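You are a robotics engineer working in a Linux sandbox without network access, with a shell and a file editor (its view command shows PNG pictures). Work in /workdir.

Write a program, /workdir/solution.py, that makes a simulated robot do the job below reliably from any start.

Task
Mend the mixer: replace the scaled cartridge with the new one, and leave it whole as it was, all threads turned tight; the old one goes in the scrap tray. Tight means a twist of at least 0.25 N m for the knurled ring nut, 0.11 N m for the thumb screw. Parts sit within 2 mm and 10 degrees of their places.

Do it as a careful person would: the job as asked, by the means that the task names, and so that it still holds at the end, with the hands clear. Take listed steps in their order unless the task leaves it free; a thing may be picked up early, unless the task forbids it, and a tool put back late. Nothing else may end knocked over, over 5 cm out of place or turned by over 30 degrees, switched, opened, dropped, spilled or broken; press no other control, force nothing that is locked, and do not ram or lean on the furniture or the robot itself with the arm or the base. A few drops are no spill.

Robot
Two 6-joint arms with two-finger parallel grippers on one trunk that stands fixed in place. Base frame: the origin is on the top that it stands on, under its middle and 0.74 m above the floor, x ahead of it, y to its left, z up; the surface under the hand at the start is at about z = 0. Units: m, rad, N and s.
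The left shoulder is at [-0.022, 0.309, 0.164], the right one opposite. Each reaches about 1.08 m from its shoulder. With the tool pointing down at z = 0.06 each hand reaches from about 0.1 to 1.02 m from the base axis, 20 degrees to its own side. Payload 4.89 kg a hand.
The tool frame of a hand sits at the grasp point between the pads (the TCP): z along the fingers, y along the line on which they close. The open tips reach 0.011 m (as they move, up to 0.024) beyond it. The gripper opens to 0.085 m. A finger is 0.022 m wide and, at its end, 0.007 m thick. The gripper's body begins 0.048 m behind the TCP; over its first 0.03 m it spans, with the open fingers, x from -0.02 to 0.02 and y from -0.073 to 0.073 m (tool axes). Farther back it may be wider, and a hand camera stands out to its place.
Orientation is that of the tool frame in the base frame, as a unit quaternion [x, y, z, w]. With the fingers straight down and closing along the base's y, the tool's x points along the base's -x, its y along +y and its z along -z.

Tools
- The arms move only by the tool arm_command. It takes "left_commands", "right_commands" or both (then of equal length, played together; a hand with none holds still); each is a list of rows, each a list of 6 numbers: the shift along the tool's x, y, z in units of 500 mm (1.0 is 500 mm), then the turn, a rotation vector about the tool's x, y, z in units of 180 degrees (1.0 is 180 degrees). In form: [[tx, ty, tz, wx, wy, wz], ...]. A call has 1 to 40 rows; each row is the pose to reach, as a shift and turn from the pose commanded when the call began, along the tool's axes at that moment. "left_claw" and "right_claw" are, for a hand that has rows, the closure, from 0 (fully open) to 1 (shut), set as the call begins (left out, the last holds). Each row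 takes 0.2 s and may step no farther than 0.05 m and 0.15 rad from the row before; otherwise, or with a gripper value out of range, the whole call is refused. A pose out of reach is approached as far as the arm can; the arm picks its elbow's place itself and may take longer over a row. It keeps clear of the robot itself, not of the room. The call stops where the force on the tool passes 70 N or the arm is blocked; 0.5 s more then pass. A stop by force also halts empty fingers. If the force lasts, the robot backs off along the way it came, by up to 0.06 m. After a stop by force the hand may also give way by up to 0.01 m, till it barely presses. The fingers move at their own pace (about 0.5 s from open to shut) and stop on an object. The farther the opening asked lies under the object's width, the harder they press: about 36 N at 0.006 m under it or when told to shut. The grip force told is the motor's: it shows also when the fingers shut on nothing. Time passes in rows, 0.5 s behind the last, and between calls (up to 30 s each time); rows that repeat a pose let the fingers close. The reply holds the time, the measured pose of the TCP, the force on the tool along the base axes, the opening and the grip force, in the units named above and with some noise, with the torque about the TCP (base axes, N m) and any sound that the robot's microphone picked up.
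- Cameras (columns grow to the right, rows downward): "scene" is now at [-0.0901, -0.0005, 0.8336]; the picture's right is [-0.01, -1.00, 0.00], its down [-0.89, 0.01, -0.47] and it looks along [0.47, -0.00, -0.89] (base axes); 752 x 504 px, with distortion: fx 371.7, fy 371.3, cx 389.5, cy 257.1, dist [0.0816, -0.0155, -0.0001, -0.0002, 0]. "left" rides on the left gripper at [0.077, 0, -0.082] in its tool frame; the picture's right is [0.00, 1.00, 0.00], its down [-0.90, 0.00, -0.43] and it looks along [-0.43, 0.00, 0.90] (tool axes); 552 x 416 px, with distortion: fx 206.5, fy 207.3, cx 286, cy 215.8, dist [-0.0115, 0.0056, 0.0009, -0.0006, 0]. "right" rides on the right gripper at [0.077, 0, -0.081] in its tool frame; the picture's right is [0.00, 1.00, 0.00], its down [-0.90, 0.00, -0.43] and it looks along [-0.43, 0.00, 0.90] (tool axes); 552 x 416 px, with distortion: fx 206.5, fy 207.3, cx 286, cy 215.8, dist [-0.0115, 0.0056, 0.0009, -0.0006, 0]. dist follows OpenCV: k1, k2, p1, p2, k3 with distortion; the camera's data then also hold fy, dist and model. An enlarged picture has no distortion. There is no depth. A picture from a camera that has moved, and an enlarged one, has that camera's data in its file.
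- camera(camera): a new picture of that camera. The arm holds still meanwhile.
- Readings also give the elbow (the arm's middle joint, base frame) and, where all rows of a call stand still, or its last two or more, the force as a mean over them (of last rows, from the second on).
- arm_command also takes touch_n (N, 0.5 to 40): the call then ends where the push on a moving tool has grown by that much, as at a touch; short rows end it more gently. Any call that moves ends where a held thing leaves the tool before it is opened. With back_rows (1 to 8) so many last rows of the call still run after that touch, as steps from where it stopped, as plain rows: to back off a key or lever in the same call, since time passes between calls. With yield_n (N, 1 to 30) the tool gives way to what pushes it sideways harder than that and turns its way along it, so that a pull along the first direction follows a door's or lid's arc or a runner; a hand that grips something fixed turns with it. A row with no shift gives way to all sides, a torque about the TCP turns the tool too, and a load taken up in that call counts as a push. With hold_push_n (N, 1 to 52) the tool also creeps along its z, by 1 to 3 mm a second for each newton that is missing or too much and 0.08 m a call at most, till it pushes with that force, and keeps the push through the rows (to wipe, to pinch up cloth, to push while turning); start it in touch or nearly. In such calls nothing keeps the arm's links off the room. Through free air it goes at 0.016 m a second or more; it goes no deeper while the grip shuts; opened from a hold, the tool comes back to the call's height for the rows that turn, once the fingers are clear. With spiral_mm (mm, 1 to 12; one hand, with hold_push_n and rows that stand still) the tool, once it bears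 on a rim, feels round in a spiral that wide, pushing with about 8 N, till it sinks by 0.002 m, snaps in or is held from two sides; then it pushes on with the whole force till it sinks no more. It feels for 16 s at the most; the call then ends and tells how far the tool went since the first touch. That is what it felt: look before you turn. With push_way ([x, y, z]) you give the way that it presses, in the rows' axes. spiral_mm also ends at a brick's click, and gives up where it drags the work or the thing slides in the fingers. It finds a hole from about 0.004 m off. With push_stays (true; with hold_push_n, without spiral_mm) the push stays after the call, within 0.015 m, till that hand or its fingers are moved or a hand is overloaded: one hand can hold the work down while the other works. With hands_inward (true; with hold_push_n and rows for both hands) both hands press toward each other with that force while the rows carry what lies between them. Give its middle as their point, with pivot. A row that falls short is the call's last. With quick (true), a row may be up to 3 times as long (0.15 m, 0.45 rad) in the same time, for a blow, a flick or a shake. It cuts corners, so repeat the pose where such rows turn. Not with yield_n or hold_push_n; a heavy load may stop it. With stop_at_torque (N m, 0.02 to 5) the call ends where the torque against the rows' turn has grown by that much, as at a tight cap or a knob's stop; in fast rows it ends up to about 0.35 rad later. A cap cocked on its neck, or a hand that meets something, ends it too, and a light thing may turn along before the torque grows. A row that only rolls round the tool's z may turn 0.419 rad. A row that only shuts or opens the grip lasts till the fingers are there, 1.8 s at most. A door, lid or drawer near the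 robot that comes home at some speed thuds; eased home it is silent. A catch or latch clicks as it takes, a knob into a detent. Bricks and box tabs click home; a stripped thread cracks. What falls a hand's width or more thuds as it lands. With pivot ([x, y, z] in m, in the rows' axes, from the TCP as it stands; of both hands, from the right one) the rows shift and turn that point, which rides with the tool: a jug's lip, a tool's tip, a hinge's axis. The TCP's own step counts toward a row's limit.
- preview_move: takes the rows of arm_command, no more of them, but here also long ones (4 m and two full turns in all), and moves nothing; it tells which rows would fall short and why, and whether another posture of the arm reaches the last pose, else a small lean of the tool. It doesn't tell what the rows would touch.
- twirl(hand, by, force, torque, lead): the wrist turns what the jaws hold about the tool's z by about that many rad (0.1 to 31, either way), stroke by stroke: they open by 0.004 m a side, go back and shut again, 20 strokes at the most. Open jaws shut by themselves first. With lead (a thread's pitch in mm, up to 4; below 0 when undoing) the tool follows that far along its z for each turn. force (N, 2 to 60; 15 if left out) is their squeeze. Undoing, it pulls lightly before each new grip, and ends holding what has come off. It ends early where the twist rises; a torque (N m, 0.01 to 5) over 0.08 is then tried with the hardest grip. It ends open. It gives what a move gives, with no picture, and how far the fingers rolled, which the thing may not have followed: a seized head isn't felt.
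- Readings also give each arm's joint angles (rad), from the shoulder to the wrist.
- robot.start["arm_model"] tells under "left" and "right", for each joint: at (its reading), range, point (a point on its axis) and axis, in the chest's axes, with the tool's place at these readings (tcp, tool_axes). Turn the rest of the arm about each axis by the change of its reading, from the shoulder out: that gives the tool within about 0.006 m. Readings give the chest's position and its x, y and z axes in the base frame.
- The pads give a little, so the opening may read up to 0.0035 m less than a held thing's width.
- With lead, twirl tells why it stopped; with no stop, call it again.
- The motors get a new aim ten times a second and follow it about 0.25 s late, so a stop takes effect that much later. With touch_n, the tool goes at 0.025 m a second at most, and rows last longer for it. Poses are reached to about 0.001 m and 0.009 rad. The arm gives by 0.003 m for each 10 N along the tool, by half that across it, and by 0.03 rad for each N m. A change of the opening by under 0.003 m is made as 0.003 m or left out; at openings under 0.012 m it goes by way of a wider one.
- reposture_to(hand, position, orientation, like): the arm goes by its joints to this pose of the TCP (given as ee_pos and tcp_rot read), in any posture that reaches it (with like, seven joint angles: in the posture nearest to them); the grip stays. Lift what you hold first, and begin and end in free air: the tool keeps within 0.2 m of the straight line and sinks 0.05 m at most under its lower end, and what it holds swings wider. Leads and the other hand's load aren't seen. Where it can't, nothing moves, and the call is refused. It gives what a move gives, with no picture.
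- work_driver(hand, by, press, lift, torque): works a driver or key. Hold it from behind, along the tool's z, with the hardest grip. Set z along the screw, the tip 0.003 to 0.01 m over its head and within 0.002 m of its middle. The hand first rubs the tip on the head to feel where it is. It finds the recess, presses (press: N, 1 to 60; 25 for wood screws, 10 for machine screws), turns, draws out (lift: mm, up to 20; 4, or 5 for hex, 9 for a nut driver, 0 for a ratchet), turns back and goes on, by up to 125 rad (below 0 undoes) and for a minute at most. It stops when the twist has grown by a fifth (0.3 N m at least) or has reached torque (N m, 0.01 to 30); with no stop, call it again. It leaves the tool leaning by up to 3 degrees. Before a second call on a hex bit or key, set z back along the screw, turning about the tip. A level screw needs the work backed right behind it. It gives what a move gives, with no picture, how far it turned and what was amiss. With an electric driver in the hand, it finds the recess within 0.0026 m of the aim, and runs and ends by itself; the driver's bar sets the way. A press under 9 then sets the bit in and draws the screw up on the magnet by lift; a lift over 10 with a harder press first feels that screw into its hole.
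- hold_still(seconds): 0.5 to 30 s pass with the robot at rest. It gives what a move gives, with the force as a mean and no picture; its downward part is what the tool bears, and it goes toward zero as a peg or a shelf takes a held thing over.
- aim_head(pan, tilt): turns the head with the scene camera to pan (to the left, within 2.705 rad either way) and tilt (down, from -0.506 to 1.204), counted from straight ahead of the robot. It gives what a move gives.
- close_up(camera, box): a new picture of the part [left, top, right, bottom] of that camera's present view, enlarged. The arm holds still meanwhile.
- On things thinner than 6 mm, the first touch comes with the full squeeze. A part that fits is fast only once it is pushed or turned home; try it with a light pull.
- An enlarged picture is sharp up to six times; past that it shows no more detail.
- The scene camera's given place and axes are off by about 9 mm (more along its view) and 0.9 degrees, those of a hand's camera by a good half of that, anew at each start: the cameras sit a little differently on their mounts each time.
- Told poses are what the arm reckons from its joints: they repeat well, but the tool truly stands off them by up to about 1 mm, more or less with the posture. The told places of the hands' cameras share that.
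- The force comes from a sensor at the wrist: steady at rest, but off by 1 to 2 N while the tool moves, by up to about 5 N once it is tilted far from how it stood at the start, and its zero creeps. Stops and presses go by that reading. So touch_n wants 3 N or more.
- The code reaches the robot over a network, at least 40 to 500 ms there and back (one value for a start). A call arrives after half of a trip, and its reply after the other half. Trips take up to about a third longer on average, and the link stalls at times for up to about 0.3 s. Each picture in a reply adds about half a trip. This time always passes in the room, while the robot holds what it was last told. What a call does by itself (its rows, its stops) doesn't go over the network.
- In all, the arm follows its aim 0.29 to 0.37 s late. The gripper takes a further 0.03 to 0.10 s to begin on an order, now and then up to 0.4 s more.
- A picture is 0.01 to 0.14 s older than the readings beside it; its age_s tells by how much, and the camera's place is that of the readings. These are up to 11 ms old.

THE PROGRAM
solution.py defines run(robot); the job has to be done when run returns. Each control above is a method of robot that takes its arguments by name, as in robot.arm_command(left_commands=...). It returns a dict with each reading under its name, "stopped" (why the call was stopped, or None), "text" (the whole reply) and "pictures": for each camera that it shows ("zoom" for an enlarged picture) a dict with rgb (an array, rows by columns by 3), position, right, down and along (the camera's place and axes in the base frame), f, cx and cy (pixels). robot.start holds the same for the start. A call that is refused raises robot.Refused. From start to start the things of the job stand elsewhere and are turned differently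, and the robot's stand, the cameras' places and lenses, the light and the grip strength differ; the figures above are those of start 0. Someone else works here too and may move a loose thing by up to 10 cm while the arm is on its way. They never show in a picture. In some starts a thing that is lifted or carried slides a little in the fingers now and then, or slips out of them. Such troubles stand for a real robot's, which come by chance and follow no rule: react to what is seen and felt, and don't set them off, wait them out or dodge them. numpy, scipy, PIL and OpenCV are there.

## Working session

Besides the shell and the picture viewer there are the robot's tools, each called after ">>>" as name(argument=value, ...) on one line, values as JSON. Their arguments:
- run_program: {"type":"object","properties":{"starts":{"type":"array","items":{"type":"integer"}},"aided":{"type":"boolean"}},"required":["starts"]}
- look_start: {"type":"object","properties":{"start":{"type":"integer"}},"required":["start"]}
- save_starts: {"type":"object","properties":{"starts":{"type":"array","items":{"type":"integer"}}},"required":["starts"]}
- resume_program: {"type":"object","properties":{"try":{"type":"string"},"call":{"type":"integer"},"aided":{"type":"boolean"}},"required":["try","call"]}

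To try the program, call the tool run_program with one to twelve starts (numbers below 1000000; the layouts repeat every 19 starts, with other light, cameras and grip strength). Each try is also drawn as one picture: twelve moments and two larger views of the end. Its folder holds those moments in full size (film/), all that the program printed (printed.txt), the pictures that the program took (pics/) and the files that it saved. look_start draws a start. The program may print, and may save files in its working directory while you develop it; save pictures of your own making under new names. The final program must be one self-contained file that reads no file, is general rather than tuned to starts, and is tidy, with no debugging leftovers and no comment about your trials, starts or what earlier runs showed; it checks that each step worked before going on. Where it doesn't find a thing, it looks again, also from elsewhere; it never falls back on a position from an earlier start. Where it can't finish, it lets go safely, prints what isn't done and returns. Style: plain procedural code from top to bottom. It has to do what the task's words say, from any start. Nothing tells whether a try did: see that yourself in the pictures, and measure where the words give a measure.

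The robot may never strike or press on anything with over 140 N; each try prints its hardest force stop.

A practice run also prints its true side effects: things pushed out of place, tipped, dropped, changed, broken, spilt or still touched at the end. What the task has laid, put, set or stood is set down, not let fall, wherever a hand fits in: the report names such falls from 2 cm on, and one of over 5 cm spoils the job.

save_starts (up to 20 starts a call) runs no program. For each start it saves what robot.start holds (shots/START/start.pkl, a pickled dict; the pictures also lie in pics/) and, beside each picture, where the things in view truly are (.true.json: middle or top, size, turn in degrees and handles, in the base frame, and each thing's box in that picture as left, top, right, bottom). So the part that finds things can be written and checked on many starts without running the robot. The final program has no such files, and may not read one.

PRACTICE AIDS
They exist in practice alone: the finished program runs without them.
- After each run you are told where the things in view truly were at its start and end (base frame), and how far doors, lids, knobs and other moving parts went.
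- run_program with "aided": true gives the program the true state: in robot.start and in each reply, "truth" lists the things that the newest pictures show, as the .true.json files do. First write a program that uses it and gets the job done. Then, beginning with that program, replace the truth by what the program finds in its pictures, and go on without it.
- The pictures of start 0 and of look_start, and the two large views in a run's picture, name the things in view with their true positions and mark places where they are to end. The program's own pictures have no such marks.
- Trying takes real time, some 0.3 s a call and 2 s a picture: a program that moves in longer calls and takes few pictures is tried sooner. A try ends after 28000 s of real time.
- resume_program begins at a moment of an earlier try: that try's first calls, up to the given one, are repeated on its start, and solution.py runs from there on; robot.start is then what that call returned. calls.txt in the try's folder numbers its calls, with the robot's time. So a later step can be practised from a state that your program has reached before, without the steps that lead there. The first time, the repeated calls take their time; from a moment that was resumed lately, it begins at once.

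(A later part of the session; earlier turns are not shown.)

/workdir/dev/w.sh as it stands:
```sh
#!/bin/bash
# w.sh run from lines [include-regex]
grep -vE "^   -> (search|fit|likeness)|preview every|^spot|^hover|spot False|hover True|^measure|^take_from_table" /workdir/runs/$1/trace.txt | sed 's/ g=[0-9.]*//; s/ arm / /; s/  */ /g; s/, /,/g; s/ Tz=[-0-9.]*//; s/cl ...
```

```bash
cd /workdir; grep -nE "SETBACK|out of reach|blocked" runs/053_start170/trace.txt | cut -c1-330 | head -8; echo; dev/w.sh 053_start170 '#3[6-7][0-9] ' 34 '^ #|SETB|shove|hover' 200 | grep -v 'preview' | cut -c1-200
```

```text
531:  #164 t=401.2 arm touch_n=12 n=10 p=[261.3 294.1  39.9] y=127.7 F=[-0.1, -0.2, 0.5] Tz=0.0 w=0.0 g=30.5  left hand out of reach, approached as far as the arm can: row 1 (row 1: the arm would meet the robot's body; short by 0.004 m and 0.0 rad)
614:  #178 t=449.8 arm touch_n=5 n=18 p=[218.  272.   55.4] y=-142.6 l=60 F=[-2.1, 0.8, 1.3] Tz=-0.2 w=0.0 g=30.6  left hand out of reach, approached as far as the arm can: row 9 (row 9: the arm would meet the robot's body; short by 0.003 m and 0.0 rad)
615:  #179 t=450.7 arm touch_n=12 n=13 p=[218.  271.9  55.4] y=-142.6 l=60 F=[-2.1, 0.8, 1.3] Tz=-0.21 w=0.0 g=30.7  left hand out of reach, approached as far as the arm can: row 1 (row 1: the arm would meet the robot's body; short by 0.042 m and 0.0 rad)
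616:  #180 t=451.6 arm n=8 p=[218.  271.9  55.4] y=-142.6 l=60 F=[-1.7, 0.6, 1.0] Tz=-0.15 w=0.0 g=30.6  left hand out of reach, approached as far as the arm can: row 1 (row 1: the arm would meet the robot's body; short by 0.01 m and 0.0 rad)
705:  #200 t=506.6 arm touch_n=5 n=18 p=[259.9 301.   46.2] y=127.5 F=[-0.2, -0.6, 0.6] Tz=0.02 w=0.0 g=27.9  left hand out of reach, approached as far as the arm can: row 17 (row 17: the arm would meet the robot's body; short by 0.004 m and 0.0 rad)
706:  #201 t=507.5 arm touch_n=12 n=10 p=[259.8 301.   46.2] y=127.5 F=[-0.5, -0.4, 0.3] Tz=0.01 w=0.0 g=28.2  left hand out of reach, approached as far as the arm can: row 1 (row 1: the arm would meet the robot's body; short by 0.009 m and 0.0 rad)
707:  #202 t=508.4 arm n=5 p=[259.8 301.   46.2] y=127.5 F=[-0.8, -0.9, 0.6] Tz=0.01 w=0.0 g=27.7  left hand out of reach, approached as far as the arm can: row 1 (row 1: the arm would meet the robot's body; short by 0.008 m and 0.0 rad)
958:  #259 t=664.9 arm touch_n=5 n=18 p=[222.9 258.7  76.6] y=37.5 l=-30 F=[-1.2, -1.1, 0.7] Tz=0.04 w=0.0 g=27.3  left hand out of reach, approached as far as the arm can: row 9 (row 9: the arm would meet the robot's body; short by 0.007 m and 0.0 rad)

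 #360 t=924.2 n=7 c0.0 p=[339.8 406.6 300. ] y=-104.0 F=[0.0,-0.9,0.1] w=0.0851 
 #361 camera left mixer lever:[231 49 162]y-79t71
 #363 t=931.6 n=8 c0.0 p=[344.2 433.4 160.2] y=-95.1 F=[-0.2,-0.8,0.6] w=0.0851 
 #364 close_up left mixer lever:[231 49 162]y-79t71
shove lever
 #366 t=945.3 n=34 c1.0 p=[212.1 486.4 70.7] y=67.5 l=60 F=[-0.8,-1.0,1.7] w=0.0 
 #367 t=949.5 T5 n=18 p=[191.1 437.2 39.6] y=67.6 l=60 F=[-0.1,-0.7,1.6] w=0.0 left hand out of reach,approached as far as the arm can: row 17 (row 17: the arm would meet the robot's body; short by 0.
 #368 t=950.4 T12 n=21 p=[191.1 437.2 39.6] y=67.5 l=60 F=[0.0,-0.8,1.5] w=0.0 left hand out of reach,approached as far as the arm can: row 1 (row 1: the arm would meet the robot's body; short by 0.00
 #369 t=951.3 n=5 p=[191.1 437.2 39.6] y=67.5 l=60 F=[-0.2,-1.0,1.7] w=0.0 left hand out of reach,approached as far as the arm can: row 1 (row 1: the arm would meet the robot's body; short by 0.008 m 
 -> shove True 
 #370 t=952.5 n=35 p=[192.1 437. 80.3] y=67.6 l=60 F=[0.0,-0.9,1.2] w=0.0 left hand out of reach,approached as far as the arm can: row 2 (row 2: the arm would meet the robot's body; short by 0.019 m a
 #371 t=953.4 n=33 p=[192. 437.1 80.3] y=67.5 l=60 F=[0.1,-0.8,1.3] w=0.0 left hand out of reach,approached as far as the arm can: row 1 (row 1: the arm would meet the robot's body; short by 0.02 m an
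 SETBACK in seek the left hand cannot reach where it should go
 SETBACK in take_from_table the left hand cannot reach where it should go
 #372 t=954.7 n=2 c0.859 p=[192. 437.1 80.2] y=67.5 l=60 F=[-0.2,-0.7,1.3] w=0.0121 
 #373 t=955.6 n=3 p=[192. 437.1 80.2] y=67.6 l=60 F=[-0.3,-1.0,1.4] w=0.0121 left hand out of reach,approached as far as the arm can: row 1 (row 1: the arm would meet the robot's body; short by 0.01 m
 #374 t=956.6 n=34 p=[192. 437.1 80.2] y=67.6 l=60 F=[-0.3,-0.8,1.6] w=0.0121 left hand out of reach,approached as far as the arm can: row 1 (row 1: the arm would meet the robot's body; short by 0.025
 #375 t=957.5 n=33 p=[192. 437.1 80.2] y=67.5 l=60 F=[0.0,-0.5,0.9] w=0.0121 left hand out of reach,approached as far as the arm can: row 1 (row 1: the arm would meet the robot's body; short by 0.02 m
 SETBACK in seek the left hand cannot reach where it should go
 #376 t=958.8 n=2 c0.716 p=[192. 437.1 80.2] y=67.6 l=60 F=[0.1,-0.9,1.4] w=0.0239 
 #377 t=959.8 n=3 p=[192. 437.1 80.2] y=67.6 l=60 F=[0.0,-0.7,1.3] w=0.0239 left hand out of reach,approached as far as the arm can: row 1 (row 1: the arm would meet the robot's body; short by 0.01 m 
 #378 t=960.7 n=34 p=[192. 437.1 80.2] y=67.5 l=60 F=[0.0,-0.6,1.7] w=0.0239 left hand out of reach,approached as far as the arm can: row 1 (row 1: the arm would meet the robot's body; short by 0.025 
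 #379 t=961.6 n=33 p=[192. 437.1 80.2] y=67.5 l=60 F=[0.0,-0.9,1.3] w=0.0239 left hand out of reach,approached as far as the arm can: row 1 (row 1: the arm would meet the robot's body; short by 0.02 m
 SETBACK in seek the left hand cannot reach where it should go
 #380 t=963.0 n=2 c0.578 p=[192. 437.1 80.2] y=67.6 l=60 F=[-0.4,-0.8,1.4] w=0.036 
 #381 t=963.7 n=3 p=[192.1 437.1 80.1] y=67.6 l=60 F=[0.3,-1.1,1.5] w=0.036 row 1: the arm was blocked (arm near the robot's body) stops so far: 1
 #382 t=965.0 n=2 c0.435 p=[192.4 437.1 80.1] y=67.6 l=60 F=[0.9,-1.5,1.2] w=0.0481 stops so far: 1
 #383 t=965.8 n=3 p=[193.2 437.1 80.6] y=67.6 l=60 F=[1.5,-1.3,3.5] w=0.0481 row 1: the arm was blocked (hand on the robot's body) stops so far: 2
 #384 t=966.5 n=34 p=[193.5 437. 80.6] y=67.5 l=60 F=[1.5,-1.9,2.4] w=0.0481 row 1: the arm was blocked (hand on the robot's body) stops so far: 3
 #385 t=967.8 n=2 c0.293 p=[193.5 437.1 80.8] y=67.6 l=60 F=[2.0,-1.5,2.0] w=0.0605 stops so far: 3
 #386 t=968.6 n=3 p=[193.8 437.3 81.2] y=67.6 l=60 F=[1.4,-1.3,3.1] w=0.0605 row 1: the arm was blocked (hand on the robot's body) stops so far: 4
 #387 t=969.9 n=2 c0.147 p=[194.4 437.7 81.4] y=67.5 l=60 F=[1.0,-0.3,2.4] w=0.0727 stops so far: 4
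 #388 t=970.8 n=3 p=[194.4 437.7 81.4] y=67.4 l=60 F=[1.2,-0.5,2.1] w=0.0727 left hand out of reach,approached as far as the arm can: row 1 (row 1: the arm would meet the robot's body; short by 0.01 m
 #389 t=971.8 n=34 p=[194.4 437.7 81.4] y=67.4 l=60 F=[1.2,-0.4,2.3] w=0.0727 left hand out of reach,approached as far as the arm can: row 1 (row 1: the arm would meet the robot's body; short by 0.024
```

```bash
cd /workdir; sed -n 3435,3462p runs/053_start169/trace.txt | grep -v '^   ->' | cut -c1-420; grep -E '^  #(7[6-9]|8[0-9]|9[0-8]) ' runs/053_start169/trace.txt | grep -v preview | cut -c1-170
```

```text
hover left
hover right
  #685 preview right hand would fall short: row 4, 5, 6, 7, 8, 9, 10, 11, 1(row 4: the arm would meet the other arm; short by 0.028 m and 0.14 rad; no clear posture reaches the last pose from here)
  #686 preview right hand would fall short: row 4, 5, 6, 7, 8, 9, 10, 11, 1(row 4: the arm would meet the other arm; short by 0.028 m and 0.14 rad; no clear posture reaches the last pose from here)
  #687 preview right hand would fall short: row 11, 12, 13, 14, 15, 16, 17,(row 11: the arm would meet the other arm; short by 0.006 m and 0.122 rad; another posture of the arm reaches the last pose)
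  #688 preview right hand would fall short: row 11, 12, 13, 14, 15, 16, 17,(row 11: the arm would meet the other arm; short by 0.006 m and 0.122 rad; another posture of the arm reaches the last pose)
hover left
  #689 t=1599.9 arm Rn=37 p=[-19.1 289.7 286. ] y=34.0 F=[-1.5, -0.2, -0.9] Tz=0.0 w=0.0852 g=0.0  right hand out of reach, approached as far as the arm can: row 3 (row 3: the arm would meet the other arm; short by 0.006 m and 0.0 rad)
  #690 t=1600.8 arm Rn=35 p=[-19.1 289.7 285.7] y=34.0 F=[-1.4, -0.2, -0.7] Tz=-0.01 w=0.0852 g=0.0  right hand out of reach, approached as far as the arm can: row 1 (row 1: the arm would meet the other arm; short by 0.02 m and 0.035 rad)
  SETBACK in hover the right hand cannot reach where it should go
  SETBACK in seek the right hand cannot reach where it should go
  SETBACK in take_from_table the right hand cannot reach where it should go
seek lever
  #691 t=1602.0 arm Rn=35 p=[-19.1 289.7 285.7] y=34.0 F=[-1.5, -0.4, -1.0] Tz=-0.01 w=0.0852 g=0.0  right hand out of reach, approached as far as the arm can: row 1 (row 1: the arm would meet the other arm; short by 0.006 m and 0.0 rad)
  #692 t=1602.9 arm Rn=35 p=[-19.1 289.7 285.7] y=34.0 F=[-1.2, -0.3, -0.6] Tz=0.0 w=0.0852 g=0.0  right hand out of reach, approached as far as the arm can: row 1 (row 1: the arm would meet the other arm; short by 0.019 m and 0.035 rad)
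  SETBACK in seek the right hand cannot reach where it should go
seek lever
  #693 t=1604.0 arm Rn=35 p=[-19.1 289.7 285.7] y=34.0 F=[-1.3, -0.1, -0.9] Tz=-0.01 w=0.0852 g=0.1  right hand out of reach, approached as far as the arm can: row 1 (row 1: the arm would meet the other arm; short by 0.006 m and 0.0 rad)
  #694 t=1605.0 arm Rn=35 p=[-19.1 289.7 285.7] y=34.0 F=[-1.5, -0.2, -0.8] Tz=0.0 w=0.0852 g=0.1  right hand out of reach, approached as far as the arm can: row 1 (row 1: the arm would meet the other arm; short by 0.019 m and 0.035 rad)
  SETBACK in seek the right hand cannot reach where it should go
seek lever
  #695 t=1606.3 arm Rn=35 p=[-19.1 289.7 285.7] y=34.0 F=[-1.5, -0.2, -1.1] Tz=0.0 w=0.0852 g=0.0  right hand out of reach, approached as far as the arm can: row 1 (row 1: the arm would meet the other arm; short by 0.006 m and 0.0 rad)
  #76 close_up left mixer lever:[ 211 -145   22]y86t90
  #78 t=179.5 arm n=11 claw=0.694 p=[ 201.3 -154.    79.8] y=86.1 F=[0.9, -0.1, 0.1] Tz=0.01 w=0.0257 g=0.0  
  #79 close_up left mixer lever:[ 211 -145   22]y86t90
  #81 t=185.1 arm touch_n=4 n=11 p=[ 202.3 -151.8   36.5] y=86.5 F=[0.2, -0.3, 0.6] Tz=0.01 w=0.0257 g=0.0  
  #82 t=186.5 arm n=2 claw=1.0 p=[ 202.2 -151.8   36.6] y=86.5 F=[-0.2, 0.0, 0.8] Tz=0.02 w=0.006 g=42.7  
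  #83 t=187.6 arm n=2 p=[ 202.3 -151.4   61.2] y=86.5 F=[0.1, -0.8, -1.4] Tz=0.0 w=0.006 g=42.7  
  #86 t=194.0 arm n=23 p=[460.1 218.9  81.5] y=81.0 F=[-0.1, -0.2, -0.7] Tz=0.02 w=0.006 g=43.0  
  #87 close_up left mixer lever:[471 225  67]y81t90
  #88 t=198.2 arm touch_n=4 n=18 p=[460.2 219.   35.7] y=81.1 F=[-0.1, -0.1, 1.1] Tz=0.0 w=0.006 g=43.1 row 16: TOUCH 
  #89 t=199.5 arm n=2 claw=0.694 p=[460.2 219.   35.7] y=81.1 F=[0.0, -0.4, 0.8] Tz=-0.01 w=0.026 g=0.0  
  #90 t=201.1 arm n=4 p=[459.9 218.9  81.1] y=81.1 F=[0.3, -0.2, 0.3] Tz=0.0 w=0.026 g=0.1  
  #92 t=204.4 arm n=12 claw=0.694 p=[459.3 214.   77.1] y=80.9 l=-29 F=[-0.1, -0.3, 0.5] Tz=0.07 w=0.026 g=0.0  
  #93 close_up left mixer lever:[471 226  22]y81t90
  #95 t=210.2 arm touch_n=4 n=12 p=[460.4 216.5  33.1] y=80.9 l=-30 F=[-0.2, 0.0, 0.7] Tz=0.06 w=0.026 g=0.2  
  #96 t=211.6 arm n=2 claw=1.0 p=[460.4 216.5  33.1] y=80.9 l=-30 F=[0.1, -0.2, 0.5] Tz=0.05 w=0.006 g=43.0  
  #97 t=212.8 arm n=2 p=[460.3 216.7  58.3] y=80.9 l=-30 F=[0.3, -0.3, -0.7] Tz=0.04 w=0.006 g=43.2  
```

```bash
cd /workdir; I='measure|seek|match_prop|DROP|SETB|STEP|close_up|shove|set_down|free_place|take_from'; dev/w.sh 053_start176 DROP 1400 "$I" 130 | grep -vE 'close_up (left|right) $|^(set_down|free_place|seek|match|shove)|seek True|table False|measure_in_hand' | head -100; dev/w.sh 053_start172 DROP 1400 "match_propped \(|DROP|SETB|measure_on|measure True" 130
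```

```text
DROP lever <[ 191.9 -170.5 212.1] yaw 85.9 tilt 0.0>
STEP fit the lever
 #60 close_up left mixer lever:[ 360 -169 13]y135t0
 -> measure_on_mixer (<[ 194.8 -180. 175.2] yaw 89.2 tilt 0.1>,0.0644) 
 -> match_propped (0.1802,<[ 196.9 -160.4 135.3] yaw 92.6 tilt 30.8>) 
 -> seek_propped False 
 #75 close_up left mixer lever:[ 360 -169 13]y135t0
 -> measure True lever <[ 332. -140.9 -0. ] yaw -45.5 tilt 0.0>
 #78 close_up left mixer lever:[ 360 -169 13]y135t0
 -> measure True lever <[ 332.7 -140.9 0. ] yaw -45.1 tilt 0.0>
 -> take_from_table True 
 #84 close_up left mixer lever:[ 195 -141 220]y-90t0
 #91 close_up left mixer lever:[ 195 -140 186]y-90t3
 -> measure_on_mixer (<[ 194.9 -180. 175.5] yaw 89.4 tilt 0.5>,0.6714) 
STEP drop
take_from_mixer lever
DROP lever <[ 194.1 -180. 248.6] yaw 92.7 tilt 0.0>
STEP fit the lever
 #102 close_up left mixer lever:[326 -66 22]y-89t90
 -> measure_on_mixer (<[ 194.9 -180. 179.1] yaw 89.1 tilt 0.1>,0.2056) 
 -> match_propped (0.1794,<[ 191.7 -172.9 202.4] yaw 74.1 tilt 89.7>) 
 -> seek_propped False 
 #117 close_up left mixer lever:[326 -66 22]y-89t90
 -> measure True lever on its left <[316.7 -57. -0. ] yaw -89.3 tilt 0.0>
 #120 close_up left mixer lever:[326 -66 22]y-89t90
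 -> measure True lever on its left <[316.6 -48.8 0. ] yaw -87.8 tilt 0.0>
 #123 close_up left mixer lever:[326 -66 22]y-89t90
 -> measure True lever on its left <[316.9 -50.6 -0. ] yaw -87.3 tilt 0.0>
 -> take_from_table True 
 -> free_place <[340. 300. 0.] yaw 92.9 tilt 0.0> 
 #167 close_up left mixer lever:[340 310 104]y-11t90
 -> take_from_table True 
 -> free_place <[320. 260. 0.] yaw 84.4 tilt 0.0> 
 #190 close_up left mixer lever:[324 300 58]y-96t1
 #196 close_up left mixer lever:[324 300 13]y-95t0
 -> measure True lever <[320.6 260.4 0. ] yaw 84.7 tilt 0.0>
 -> take_from_table True 
 #202 close_up left mixer lever:[ 195 -140 219]y-90t0
 #208 close_up left mixer lever:[ 195 -140 186]y-90t3
 -> measure_on_mixer (<[ 194.9 -179.9 175.1] yaw 89.6 tilt 0.7>,0.6746) 
STEP drop
take_from_mixer lever
DROP lever <[ 198.4 -182.7 234.3] yaw 89.7 tilt 12.8>
STEP fit the lever
 #219 close_up left mixer lever:[ -52 -183 13]y52t0
 -> measure_on_mixer (<[ 194.8 -179.9 174.7] yaw 88.1 tilt 0.1>,0.1492) 
 -> match_propped (0.2065,<[ 195.5 -160.8 135.2] yaw 91.3 tilt 31.8>) 
 -> seek_propped False 
 #233 close_up left mixer lever:[ -52 -183 13]y52t0
 -> measure True lever <[ -28.7 -151.7 -0. ] yaw -127.6 tilt 0.0>
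 #238 close_up left mixer lever:[ -52 -183 13]y52t0
 -> measure True lever <[ -29.8 -153. -0.1] yaw -127.4 tilt 0.0>
 -> take_from_table True 
 -> free_place <[320. 260. 0.] yaw 84.3 tilt 0.0> 
 #249 close_up left mixer lever:[323 297 58]y-96t0
 #255 close_up left mixer lever:[325 300 13]y-96t0
 -> measure True lever <[320.7 260.1 -0.1] yaw 84.3 tilt 0.0>
 -> take_from_table True 
 #261 close_up left mixer lever:[ 195 -140 219]y-90t0
 #267 close_up left mixer lever:[ 195 -140 186]y-90t3
 -> measure_on_mixer (<[ 195.1 -179.9 174.3] yaw 89.8 tilt 0.3>,0.6659) 
STEP drop
take_from_mixer lever
DROP lever <[ 194. -188.8 232.1] yaw 92.0 tilt 45.2>
STEP fit the lever
 #279 close_up left mixer lever:[75 33 13]y-93t0
 -> measure_on_mixer (<[ 194.8 -180. 176.5] yaw 88.9 tilt 0.1>,0.2200) 
 -> match_propped (0.1804,<[ 192. -173.7 200.9] yaw 74.9 tilt 89.3>) 
 -> seek_propped False 
 #293 close_up left mixer lever:[75 33 13]y-93t0
 -> measure False 
 #296 close_up left mixer lever:[75 33 13]y-93t0
 -> measure False 
 #299 close_up left mixer lever:[75 33 13]y-93t0
 -> measure False 
 #305 close_up left mixer lever:[75 33 13]y-93t0
 -> measure False 
 #308 close_up left mixer lever:[75 33 13]y-93t0
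 -> measure True lever <[76.8 -6.4 -0. ] yaw 89.5 tilt 0.0>
 -> shove True 
 #336 close_up left mixer lever:[ 62 -19 13]y-95t0
 -> measure False 
 #339 close_up left mixer lever:[ 62 -19 13]y-95t0
 -> measure False 
 #342 close_up left mixer lever:[ 62 -19 13]y-95t0
 -> measure False 
 #348 close_up left mixer lever:[ 62 -19 13]y-95t0
 -> measure False 
 #351 close_up left mixer lever:[ 62 -19 13]y-95t0
 -> measure False 
 #354 close_up left mixer lever:[ 62 -19 13]y-95t0
 -> measure True lever <[245.9 79.4 0. ] yaw 87.8 tilt 0.0>
 #357 close_up left mixer lever:[ 62 -19 13]y-95t0
 -> measure True lever <[241.3 60.9 4.4] yaw 89.8 tilt 2.1>
 #360 close_up left mixer lever:[ 62 -19 13]y-95t0
 -> measure True lever <[241.3 58.8 3.4] yaw 90.4 tilt 0.8>
 SETBACK in take_from_table the fingers did not get the lever
 #374 close_up left mixer lever:[ 62 -19 13]y-95t0
 -> measure False 
 #377 close_up left mixer lever:[ 62 -19 13]y-95t0
DROP lever <[ 293.4 -181.1 224.5] yaw 88.5 tilt 41.4>
 -> measure_on_mixer (<[ 295.4 -179.7 186.4] yaw 90.6 tilt 0.0>,0.0596) 
 -> match_propped (0.2509,<[ 295.8 -168. 207.2] yaw 99.5 tilt 89.7>) 
 -> measure True lever <[480.2 45.6 -0. ] yaw 59.4 tilt 0.0>
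 -> measure True lever <[480. 45.7 -0. ] yaw 59.5 tilt 0.0>
 SETBACK in slide_on the lever slipped out of the fingers
 -> measure True lever upside down <[479.1 -16.5 -0. ] yaw -109.3 tilt 0.0>
 -> measure True lever upside down <[472.3 57.4 0. ] yaw -112.3 tilt 0.0>
 -> measure True lever upside down <[471.3 57.9 -0.1] yaw -111.0 tilt 0.0>
 SETBACK in set_down the lever on end slipped out of the fingers
 -> measure_on_mixer (<[ 295.5 -179.7 184.9] yaw 91.4 tilt 0.1>,-0.1034) 
 -> match_propped (0.2363,<[ 295.7 -167.8 205.9] yaw 100.3 tilt 89.4>) 
 -> measure True lever upside down <[ 184. -105.9 -0. ] yaw -122.6 tilt 0.0>
 -> measure True lever upside down <[ 183.3 -106.2 -0. ] yaw -122.8 tilt 0.0>
 -> measure True lever upside down <[ 78.8 -181. -0. ] yaw 15.1 tilt 0.0>
 SETBACK in set_down the lever upside down slipped out of the fingers
 -> measure True lever upside down <[ 149. -162.9 0. ] yaw -163.3 tilt 0.0>
 -> measure True lever upside down <[ 148.7 -163.1 0. ] yaw -162.4 tilt 0.0>
 -> measure True lever upside down <[459.7 79.9 -0.1] yaw -116.2 tilt 0.0>
 -> measure True lever <[460.4 79.2 0. ] yaw 64.9 tilt 0.0>
 -> measure_on_mixer (<[ 295.1 -179.6 175.5] yaw 90.0 tilt 0.4>,0.7338) 
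DROP lever <[ 298.2 -177.1 227.4] yaw 86.2 tilt 44.5>
 -> measure_on_mixer (<[ 295.4 -179.7 179.7] yaw 90.2 tilt 0.1>,-0.0597) 
 -> match_propped (0.6559,<[ 299.8 -174.6 195. ] yaw 71.6 tilt 69.2>) 
 -> measure True lever <[479.2 118.5 -0.1] yaw 69.3 tilt 0.0>
 -> measure_on_mixer (<[ 295.4 -179.6 174.4] yaw 90.2 tilt 0.2>,0.6942) 
DROP lever <[ 292.6 -176.7 233.2] yaw 91.4 tilt 36.9>
 -> measure_on_mixer (<[ 295.4 -179.7 182.5] yaw 89.2 tilt 0.1>,0.2047) 
 -> match_propped (0.2473,<[ 296.2 -167.9 206.5] yaw 99.5 tilt 89.6>) 
 -> measure True lever on its left <[348.5 -44.8 0. ] yaw 95.9 tilt 0.0>
 -> measure True lever <[397.5 -26.3 0. ] yaw 106.7 tilt 0.0>
 -> measure True lever <[397.5 -25.7 0. ] yaw 102.3 tilt 0.0>
 -> measure_on_mixer (<[ 295. -179.6 174.3] yaw 90.3 tilt 0.4>,0.6500) 
DROP lever <[ 294.3 -181.4 223.5] yaw 87.9 tilt 49.7>
 -> measure_on_mixer (<[ 295.5 -179.7 185.7] yaw 90.3 tilt 0.0>,0.0237) 
 -> match_propped (0.2199,<[ 296.2 -167.5 206.6] yaw 99.2 tilt 89.4>) 
 -> measure True lever <[152.5 -82.4 -0. ] yaw 147.4 tilt 0.0>
 -> measure True lever <[152.4 -82.7 -0.1] yaw 146.9 tilt 0.0>
 -> measure_on_mixer (<[ 295.5 -179.7 175.3] yaw 89.6 tilt 0.2>,0.7298) 
```

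```bash
cd /workdir; ls; ls dev; wc -l src/*.py; cat dev/build.sh; cat dev/ed.py; cat dev/x7.py; cat dev/trace.py
```

```text
__pycache__
dev
lib.py
m1.png
m2.png
pics
runs
shots
solution.py
src
start0
t1.py
t2.py
t3.py
t4.py
t5.py
t6.py
t7.py
t8.py
t9.py
alignset.pkl
base.py
build.sh
e1.py
e10.py
e11.py
e12.py
e13.py
e14.py
e15.py
e16.py
e17.py
e18.py
e19.py
e2.py
e20.py
e21.py
e22.py
e23.py
e24.py
e25.py
e26.py
e27.py
e28.py
e29.py
e3.py
e30.py
e31.py
e32.py
e33.py
e34.py
e35.py
e36.py
e37.py
e38.py
e39.py
e4.py
e40.py
e41.py
e42.py
e43.py
e44.py
e5.py
e50.py
e51.py
e52.py
e53.py
e54.py
e55.py
e6.py
e7.py
e8.py
e9.py
ed.py
lib.sh
lib_051.py
m.sh
mk.sh
mkresume.py
mont.py
resume_183.6.pkl
resume_183.9.pkl
resume_284.3.pkl
resume_378.4.pkl
resume_440.6.pkl
resume_835.1.pkl
show.py
slides.py
solution_052.py
src_028
src_035
src_036
src_048
src_050
src_050b
src_051
src_052
tr.sh
trace.py
truth.py
util.py
v.sh
w.sh
x1.py
x2.py
x3.py
x4.py
x5.py
x6.py
x7.py
yawset.pkl
z.sh
  286 src/a_vision.py
  211 src/b_things.py
  255 src/c_motion.py
  353 src/d_finding.py
  540 src/e_job.py
 1645 total
#!/bin/bash
cd /workdir; cat src/[a-e]_*.py > lib.py; cat lib.py "$@" > solution.py; python3 -m py_compile solution.py; wc -l lib.py
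A='/workdir/src/a_vision.py';B='/workdir/src/b_things.py';C='/workdir/src/c_motion.py';D='/workdir/src/d_finding.py';J='/workdir/src/e_job.py';TR='/workdir/dev/trace.py'
def sub(f,a,b,n=1):
    s=open(f).read(); assert a in s,(f,a); open(f,'w').write(s.replace(a,b,n))
def func(f,name,text):
    """replace a whole top-level function"""
    import re
    s=open(f).read(); m=re.search(r'^def '+name+r'\(.*?(?=^\S|\Z)',s.replace('def '+name+'(','def '+name+'(',1),re.S|re.M)
    i=s.index('\ndef '+name+'(')+1; m=re.search(r'\n\n\n\S|\Z',s[i:]); j=i+m.start()
    open(f,'w').write(s[:i]+text.strip('\n')+(s[j:] if s[j:] else '\n'))

# ---- dev: let the lever fall onto the mixer again and again
def _drop_lever():
    rng = state.setdefault('rng', np.random.default_rng(int(state['robot'].start['pictures']['scene']['rgb'].sum()) % 100000))
    if state.get('dropped'):
        state['dropped'] = False
        return
    hand = take('lever')
    M = where['mixer']
    tilt = 0 if rng.random() < 0.25 else rng.uniform(0.2, 1.0)
    z = rng.uniform(0.214, 0.235) if tilt else rng.uniform(0.2, 0.25)
    goal = M @ frame(rng.uniform(-0.004, 0.012), rng.uniform(-0.004, 0.004), z + 0.013, rng.uniform(-0.08, 0.08), tilt) @ frame(z=-0.013)
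    play(hand, straight(tool(hand), frame(z=0.012) @ tool(hand), 0.02))
    play(hand, straight(tool(hand), holding(goal), 0.02) + [holding(goal)])
    state['dropped'] = True
    _say('DROP lever', _fmt(goal)); print('DROP', _fmt(np.linalg.inv(M) @ goal))
    jaws(hand, 0.056)
STEPS = STEPS[:2] + [('drop', _drop_lever, ()), ('fit the lever', put_on, ('lever',))] * 4
_attempt = attempt
def attempt(*a):
    _say('STEP', a[0])
    return _attempt(*a)


# ---- dev tracing
import pickle as _pk, time as _tm, functools as _ft
np.set_printoptions(precision=4, suppress=True, linewidth=200)
_LOG = []
def _say(*a):
    _LOG.append(' '.join(str(x) for x in a))
def _flush():
    open('trace.txt', 'w').write('\n'.join(_LOG) + '\n')
    _pk.dump(_DATA, open('data.pkl', 'wb'))
_DATA = []
_call = call
_N = [0]
_STD = ('time', 'left_', 'right_', 'chest', 'head pan')
def call(control, **a):
    r = _call(control, **a); _N[0] += 1
    hand = a.get('hand') or ('right' if 'right_commands' in a else 'left')
    opt = {k: (len(v) if k.endswith('commands') else round(v, 3) if isinstance(v, float) else v) for k, v in a.items()}
    opt = ' '.join(f"{k.replace('left_', '').replace('right_', 'R').replace('commands', 'n')}={v}" for k, v in opt.items())
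    if 'left_ee_pos' in r:
        T = tool(hand)
        ex = ' | '.join(l for l in r['text'].split('\n') if l and not l.startswith(_STD) and l != r['stopped'] and 'joints allow' not in l)
        _say(f"  #{_N[0]} t={r['time']} {control[:3]} {opt} p={np.round(T[:3,3]*1000,1)} y={math.degrees(yaw_of(T)):.1f}{f' l={math.degrees(lean_of(T)):.0f}' if abs(lean_of(T)) > .03 else ''} F={r[hand+'_force']} Tz={r[hand+'_wrist_torque'][2]} w={r[hand+'_width']} g={r[hand+'_grip_force']}", (r['stopped'] or '').replace('stopped in ','').replace(' (left hand)','').replace('the force on the tool changed by as much as was asked','TOUCH').split('; the commanded')[0][:150], ex[:250])
    elif control == 'preview_move':
        _say(f"  #{_N[0]} preview", r['text'][:60] + r['text'][r['text'].find('(row'):][:150])
    else:
        tr = {t['name']: (t.get('centre') or t.get('top'), t['yaw'], t.get('tilt'), t.get('foot_top_z')) for t in r.get('truth', []) if t['name'] != 'leaflet'}
        _say(f"  #{_N[0]} {control} {a['camera']}", ' '.join(f"{k}:{np.round(np.array(v[0])*1000).astype(int)}y{v[1]:.0f}t{v[2] or 0:.0f}" for k, v in tr.items() if any(_SHORT.get(k, k) in s for s in _STACK_NAMES())))
        _DATA.append(dict(n=_N[0], where={k: v.copy() for k, v in where.items()}, held=dict(state['held']) if state['held'] else None, fixes=dict(state['fixes']), tools={h: tool(h) for h in SIDE}, camera=a['camera'], truth=r.get('truth'), caller=_STACK[-1] if _STACK else None))
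    return r
def _fmt(x):
    if isinstance(x, np.ndarray) and x.shape == (4, 4):
        return f"<{np.round(x[:3,3]*1000,1)} yaw {math.degrees(yaw_of(x)):.1f} tilt {math.degrees(math.acos(min(1,abs(x[2,2])))):.1f}>"
    if isinstance(x, tuple): return '(' + ', '.join(_fmt(v) for v in x) + ')'
    if isinstance(x, float): return f'{x:.4f}'
    if isinstance(x, dict): return '{..}'
    if isinstance(x, np.ndarray) and x.size > 12: return '[..]'
    return str(x)
_STACK = []
_SHORT = {'mixer lever': 'lever', 'chrome shroud': 'shroud', 'scaled cartridge': 'old cartridge', 'knurled ring nut': 'ring nut'}
def _STACK_NAMES(): return {x for s in _STACK for x in s} | ({state['held']['name']} if state['held'] else set())
def _wrap(name, args=True):
    f = globals()[name]
    @_ft.wraps(f)
    def g(*a, **k):
        if args: _say(name, *[_fmt(x) for x in a if isinstance(x, str)])
        _STACK.append((name,) + tuple(x for x in a if isinstance(x, str)) + tuple(x[0] for x in a if isinstance(x, list) and isinstance(x[0], str)))
        try:
            r = f(*a, **k)
        except Setback as e:
            _say('  SETBACK in', name, e); raise
        finally:
            _STACK.pop()
        extra = ''
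        if name in ('measure', 'spot'):
            _l = lie_of(a[1] if name == 'measure' else THINGS[a[1][0]].get('part', a[1][0]))
            if _l: extra = _l + ' ' + _fmt(where[_l])
        if name == 'measure_in_hand': extra = _fmt(state['held']['grasp']) + ' world ' + _fmt(tool(state['held']['hand']) @ state['held']['grasp'])
        if name == 'feel_axis': extra = _fmt(where['mixer'])
        if r is not None or extra: _say('   ->', name, _fmt(r), extra)
        return r
    globals()[name] = g
for _n in 'align_camera spot seek measure measure_on_mixer measure_in_hand take_from_table set_down free_place feel_axis unscrew take_from_mixer slide_on screw_down press_home check_seated hover shove seek_perched seek_propped match_propped'.split(): _wrap(_n)
for _n in 'fit search likeness'.split(): _wrap(_n, False)
def _keep(name):
    f = globals()[name]
    def g(*a):
        p = f(*a); _DATA[-1]['seen'] = {k: v for k, v in p.items() if k != 'rgb'}; return p
    globals()[name] = g
_keep('picture'); _keep('close_up')
_run = run
def run(robot):
    try:
        _run(robot)
    finally:
        _flush()
        print('calls', _N[0], 'time', state['reading']['time'])
```

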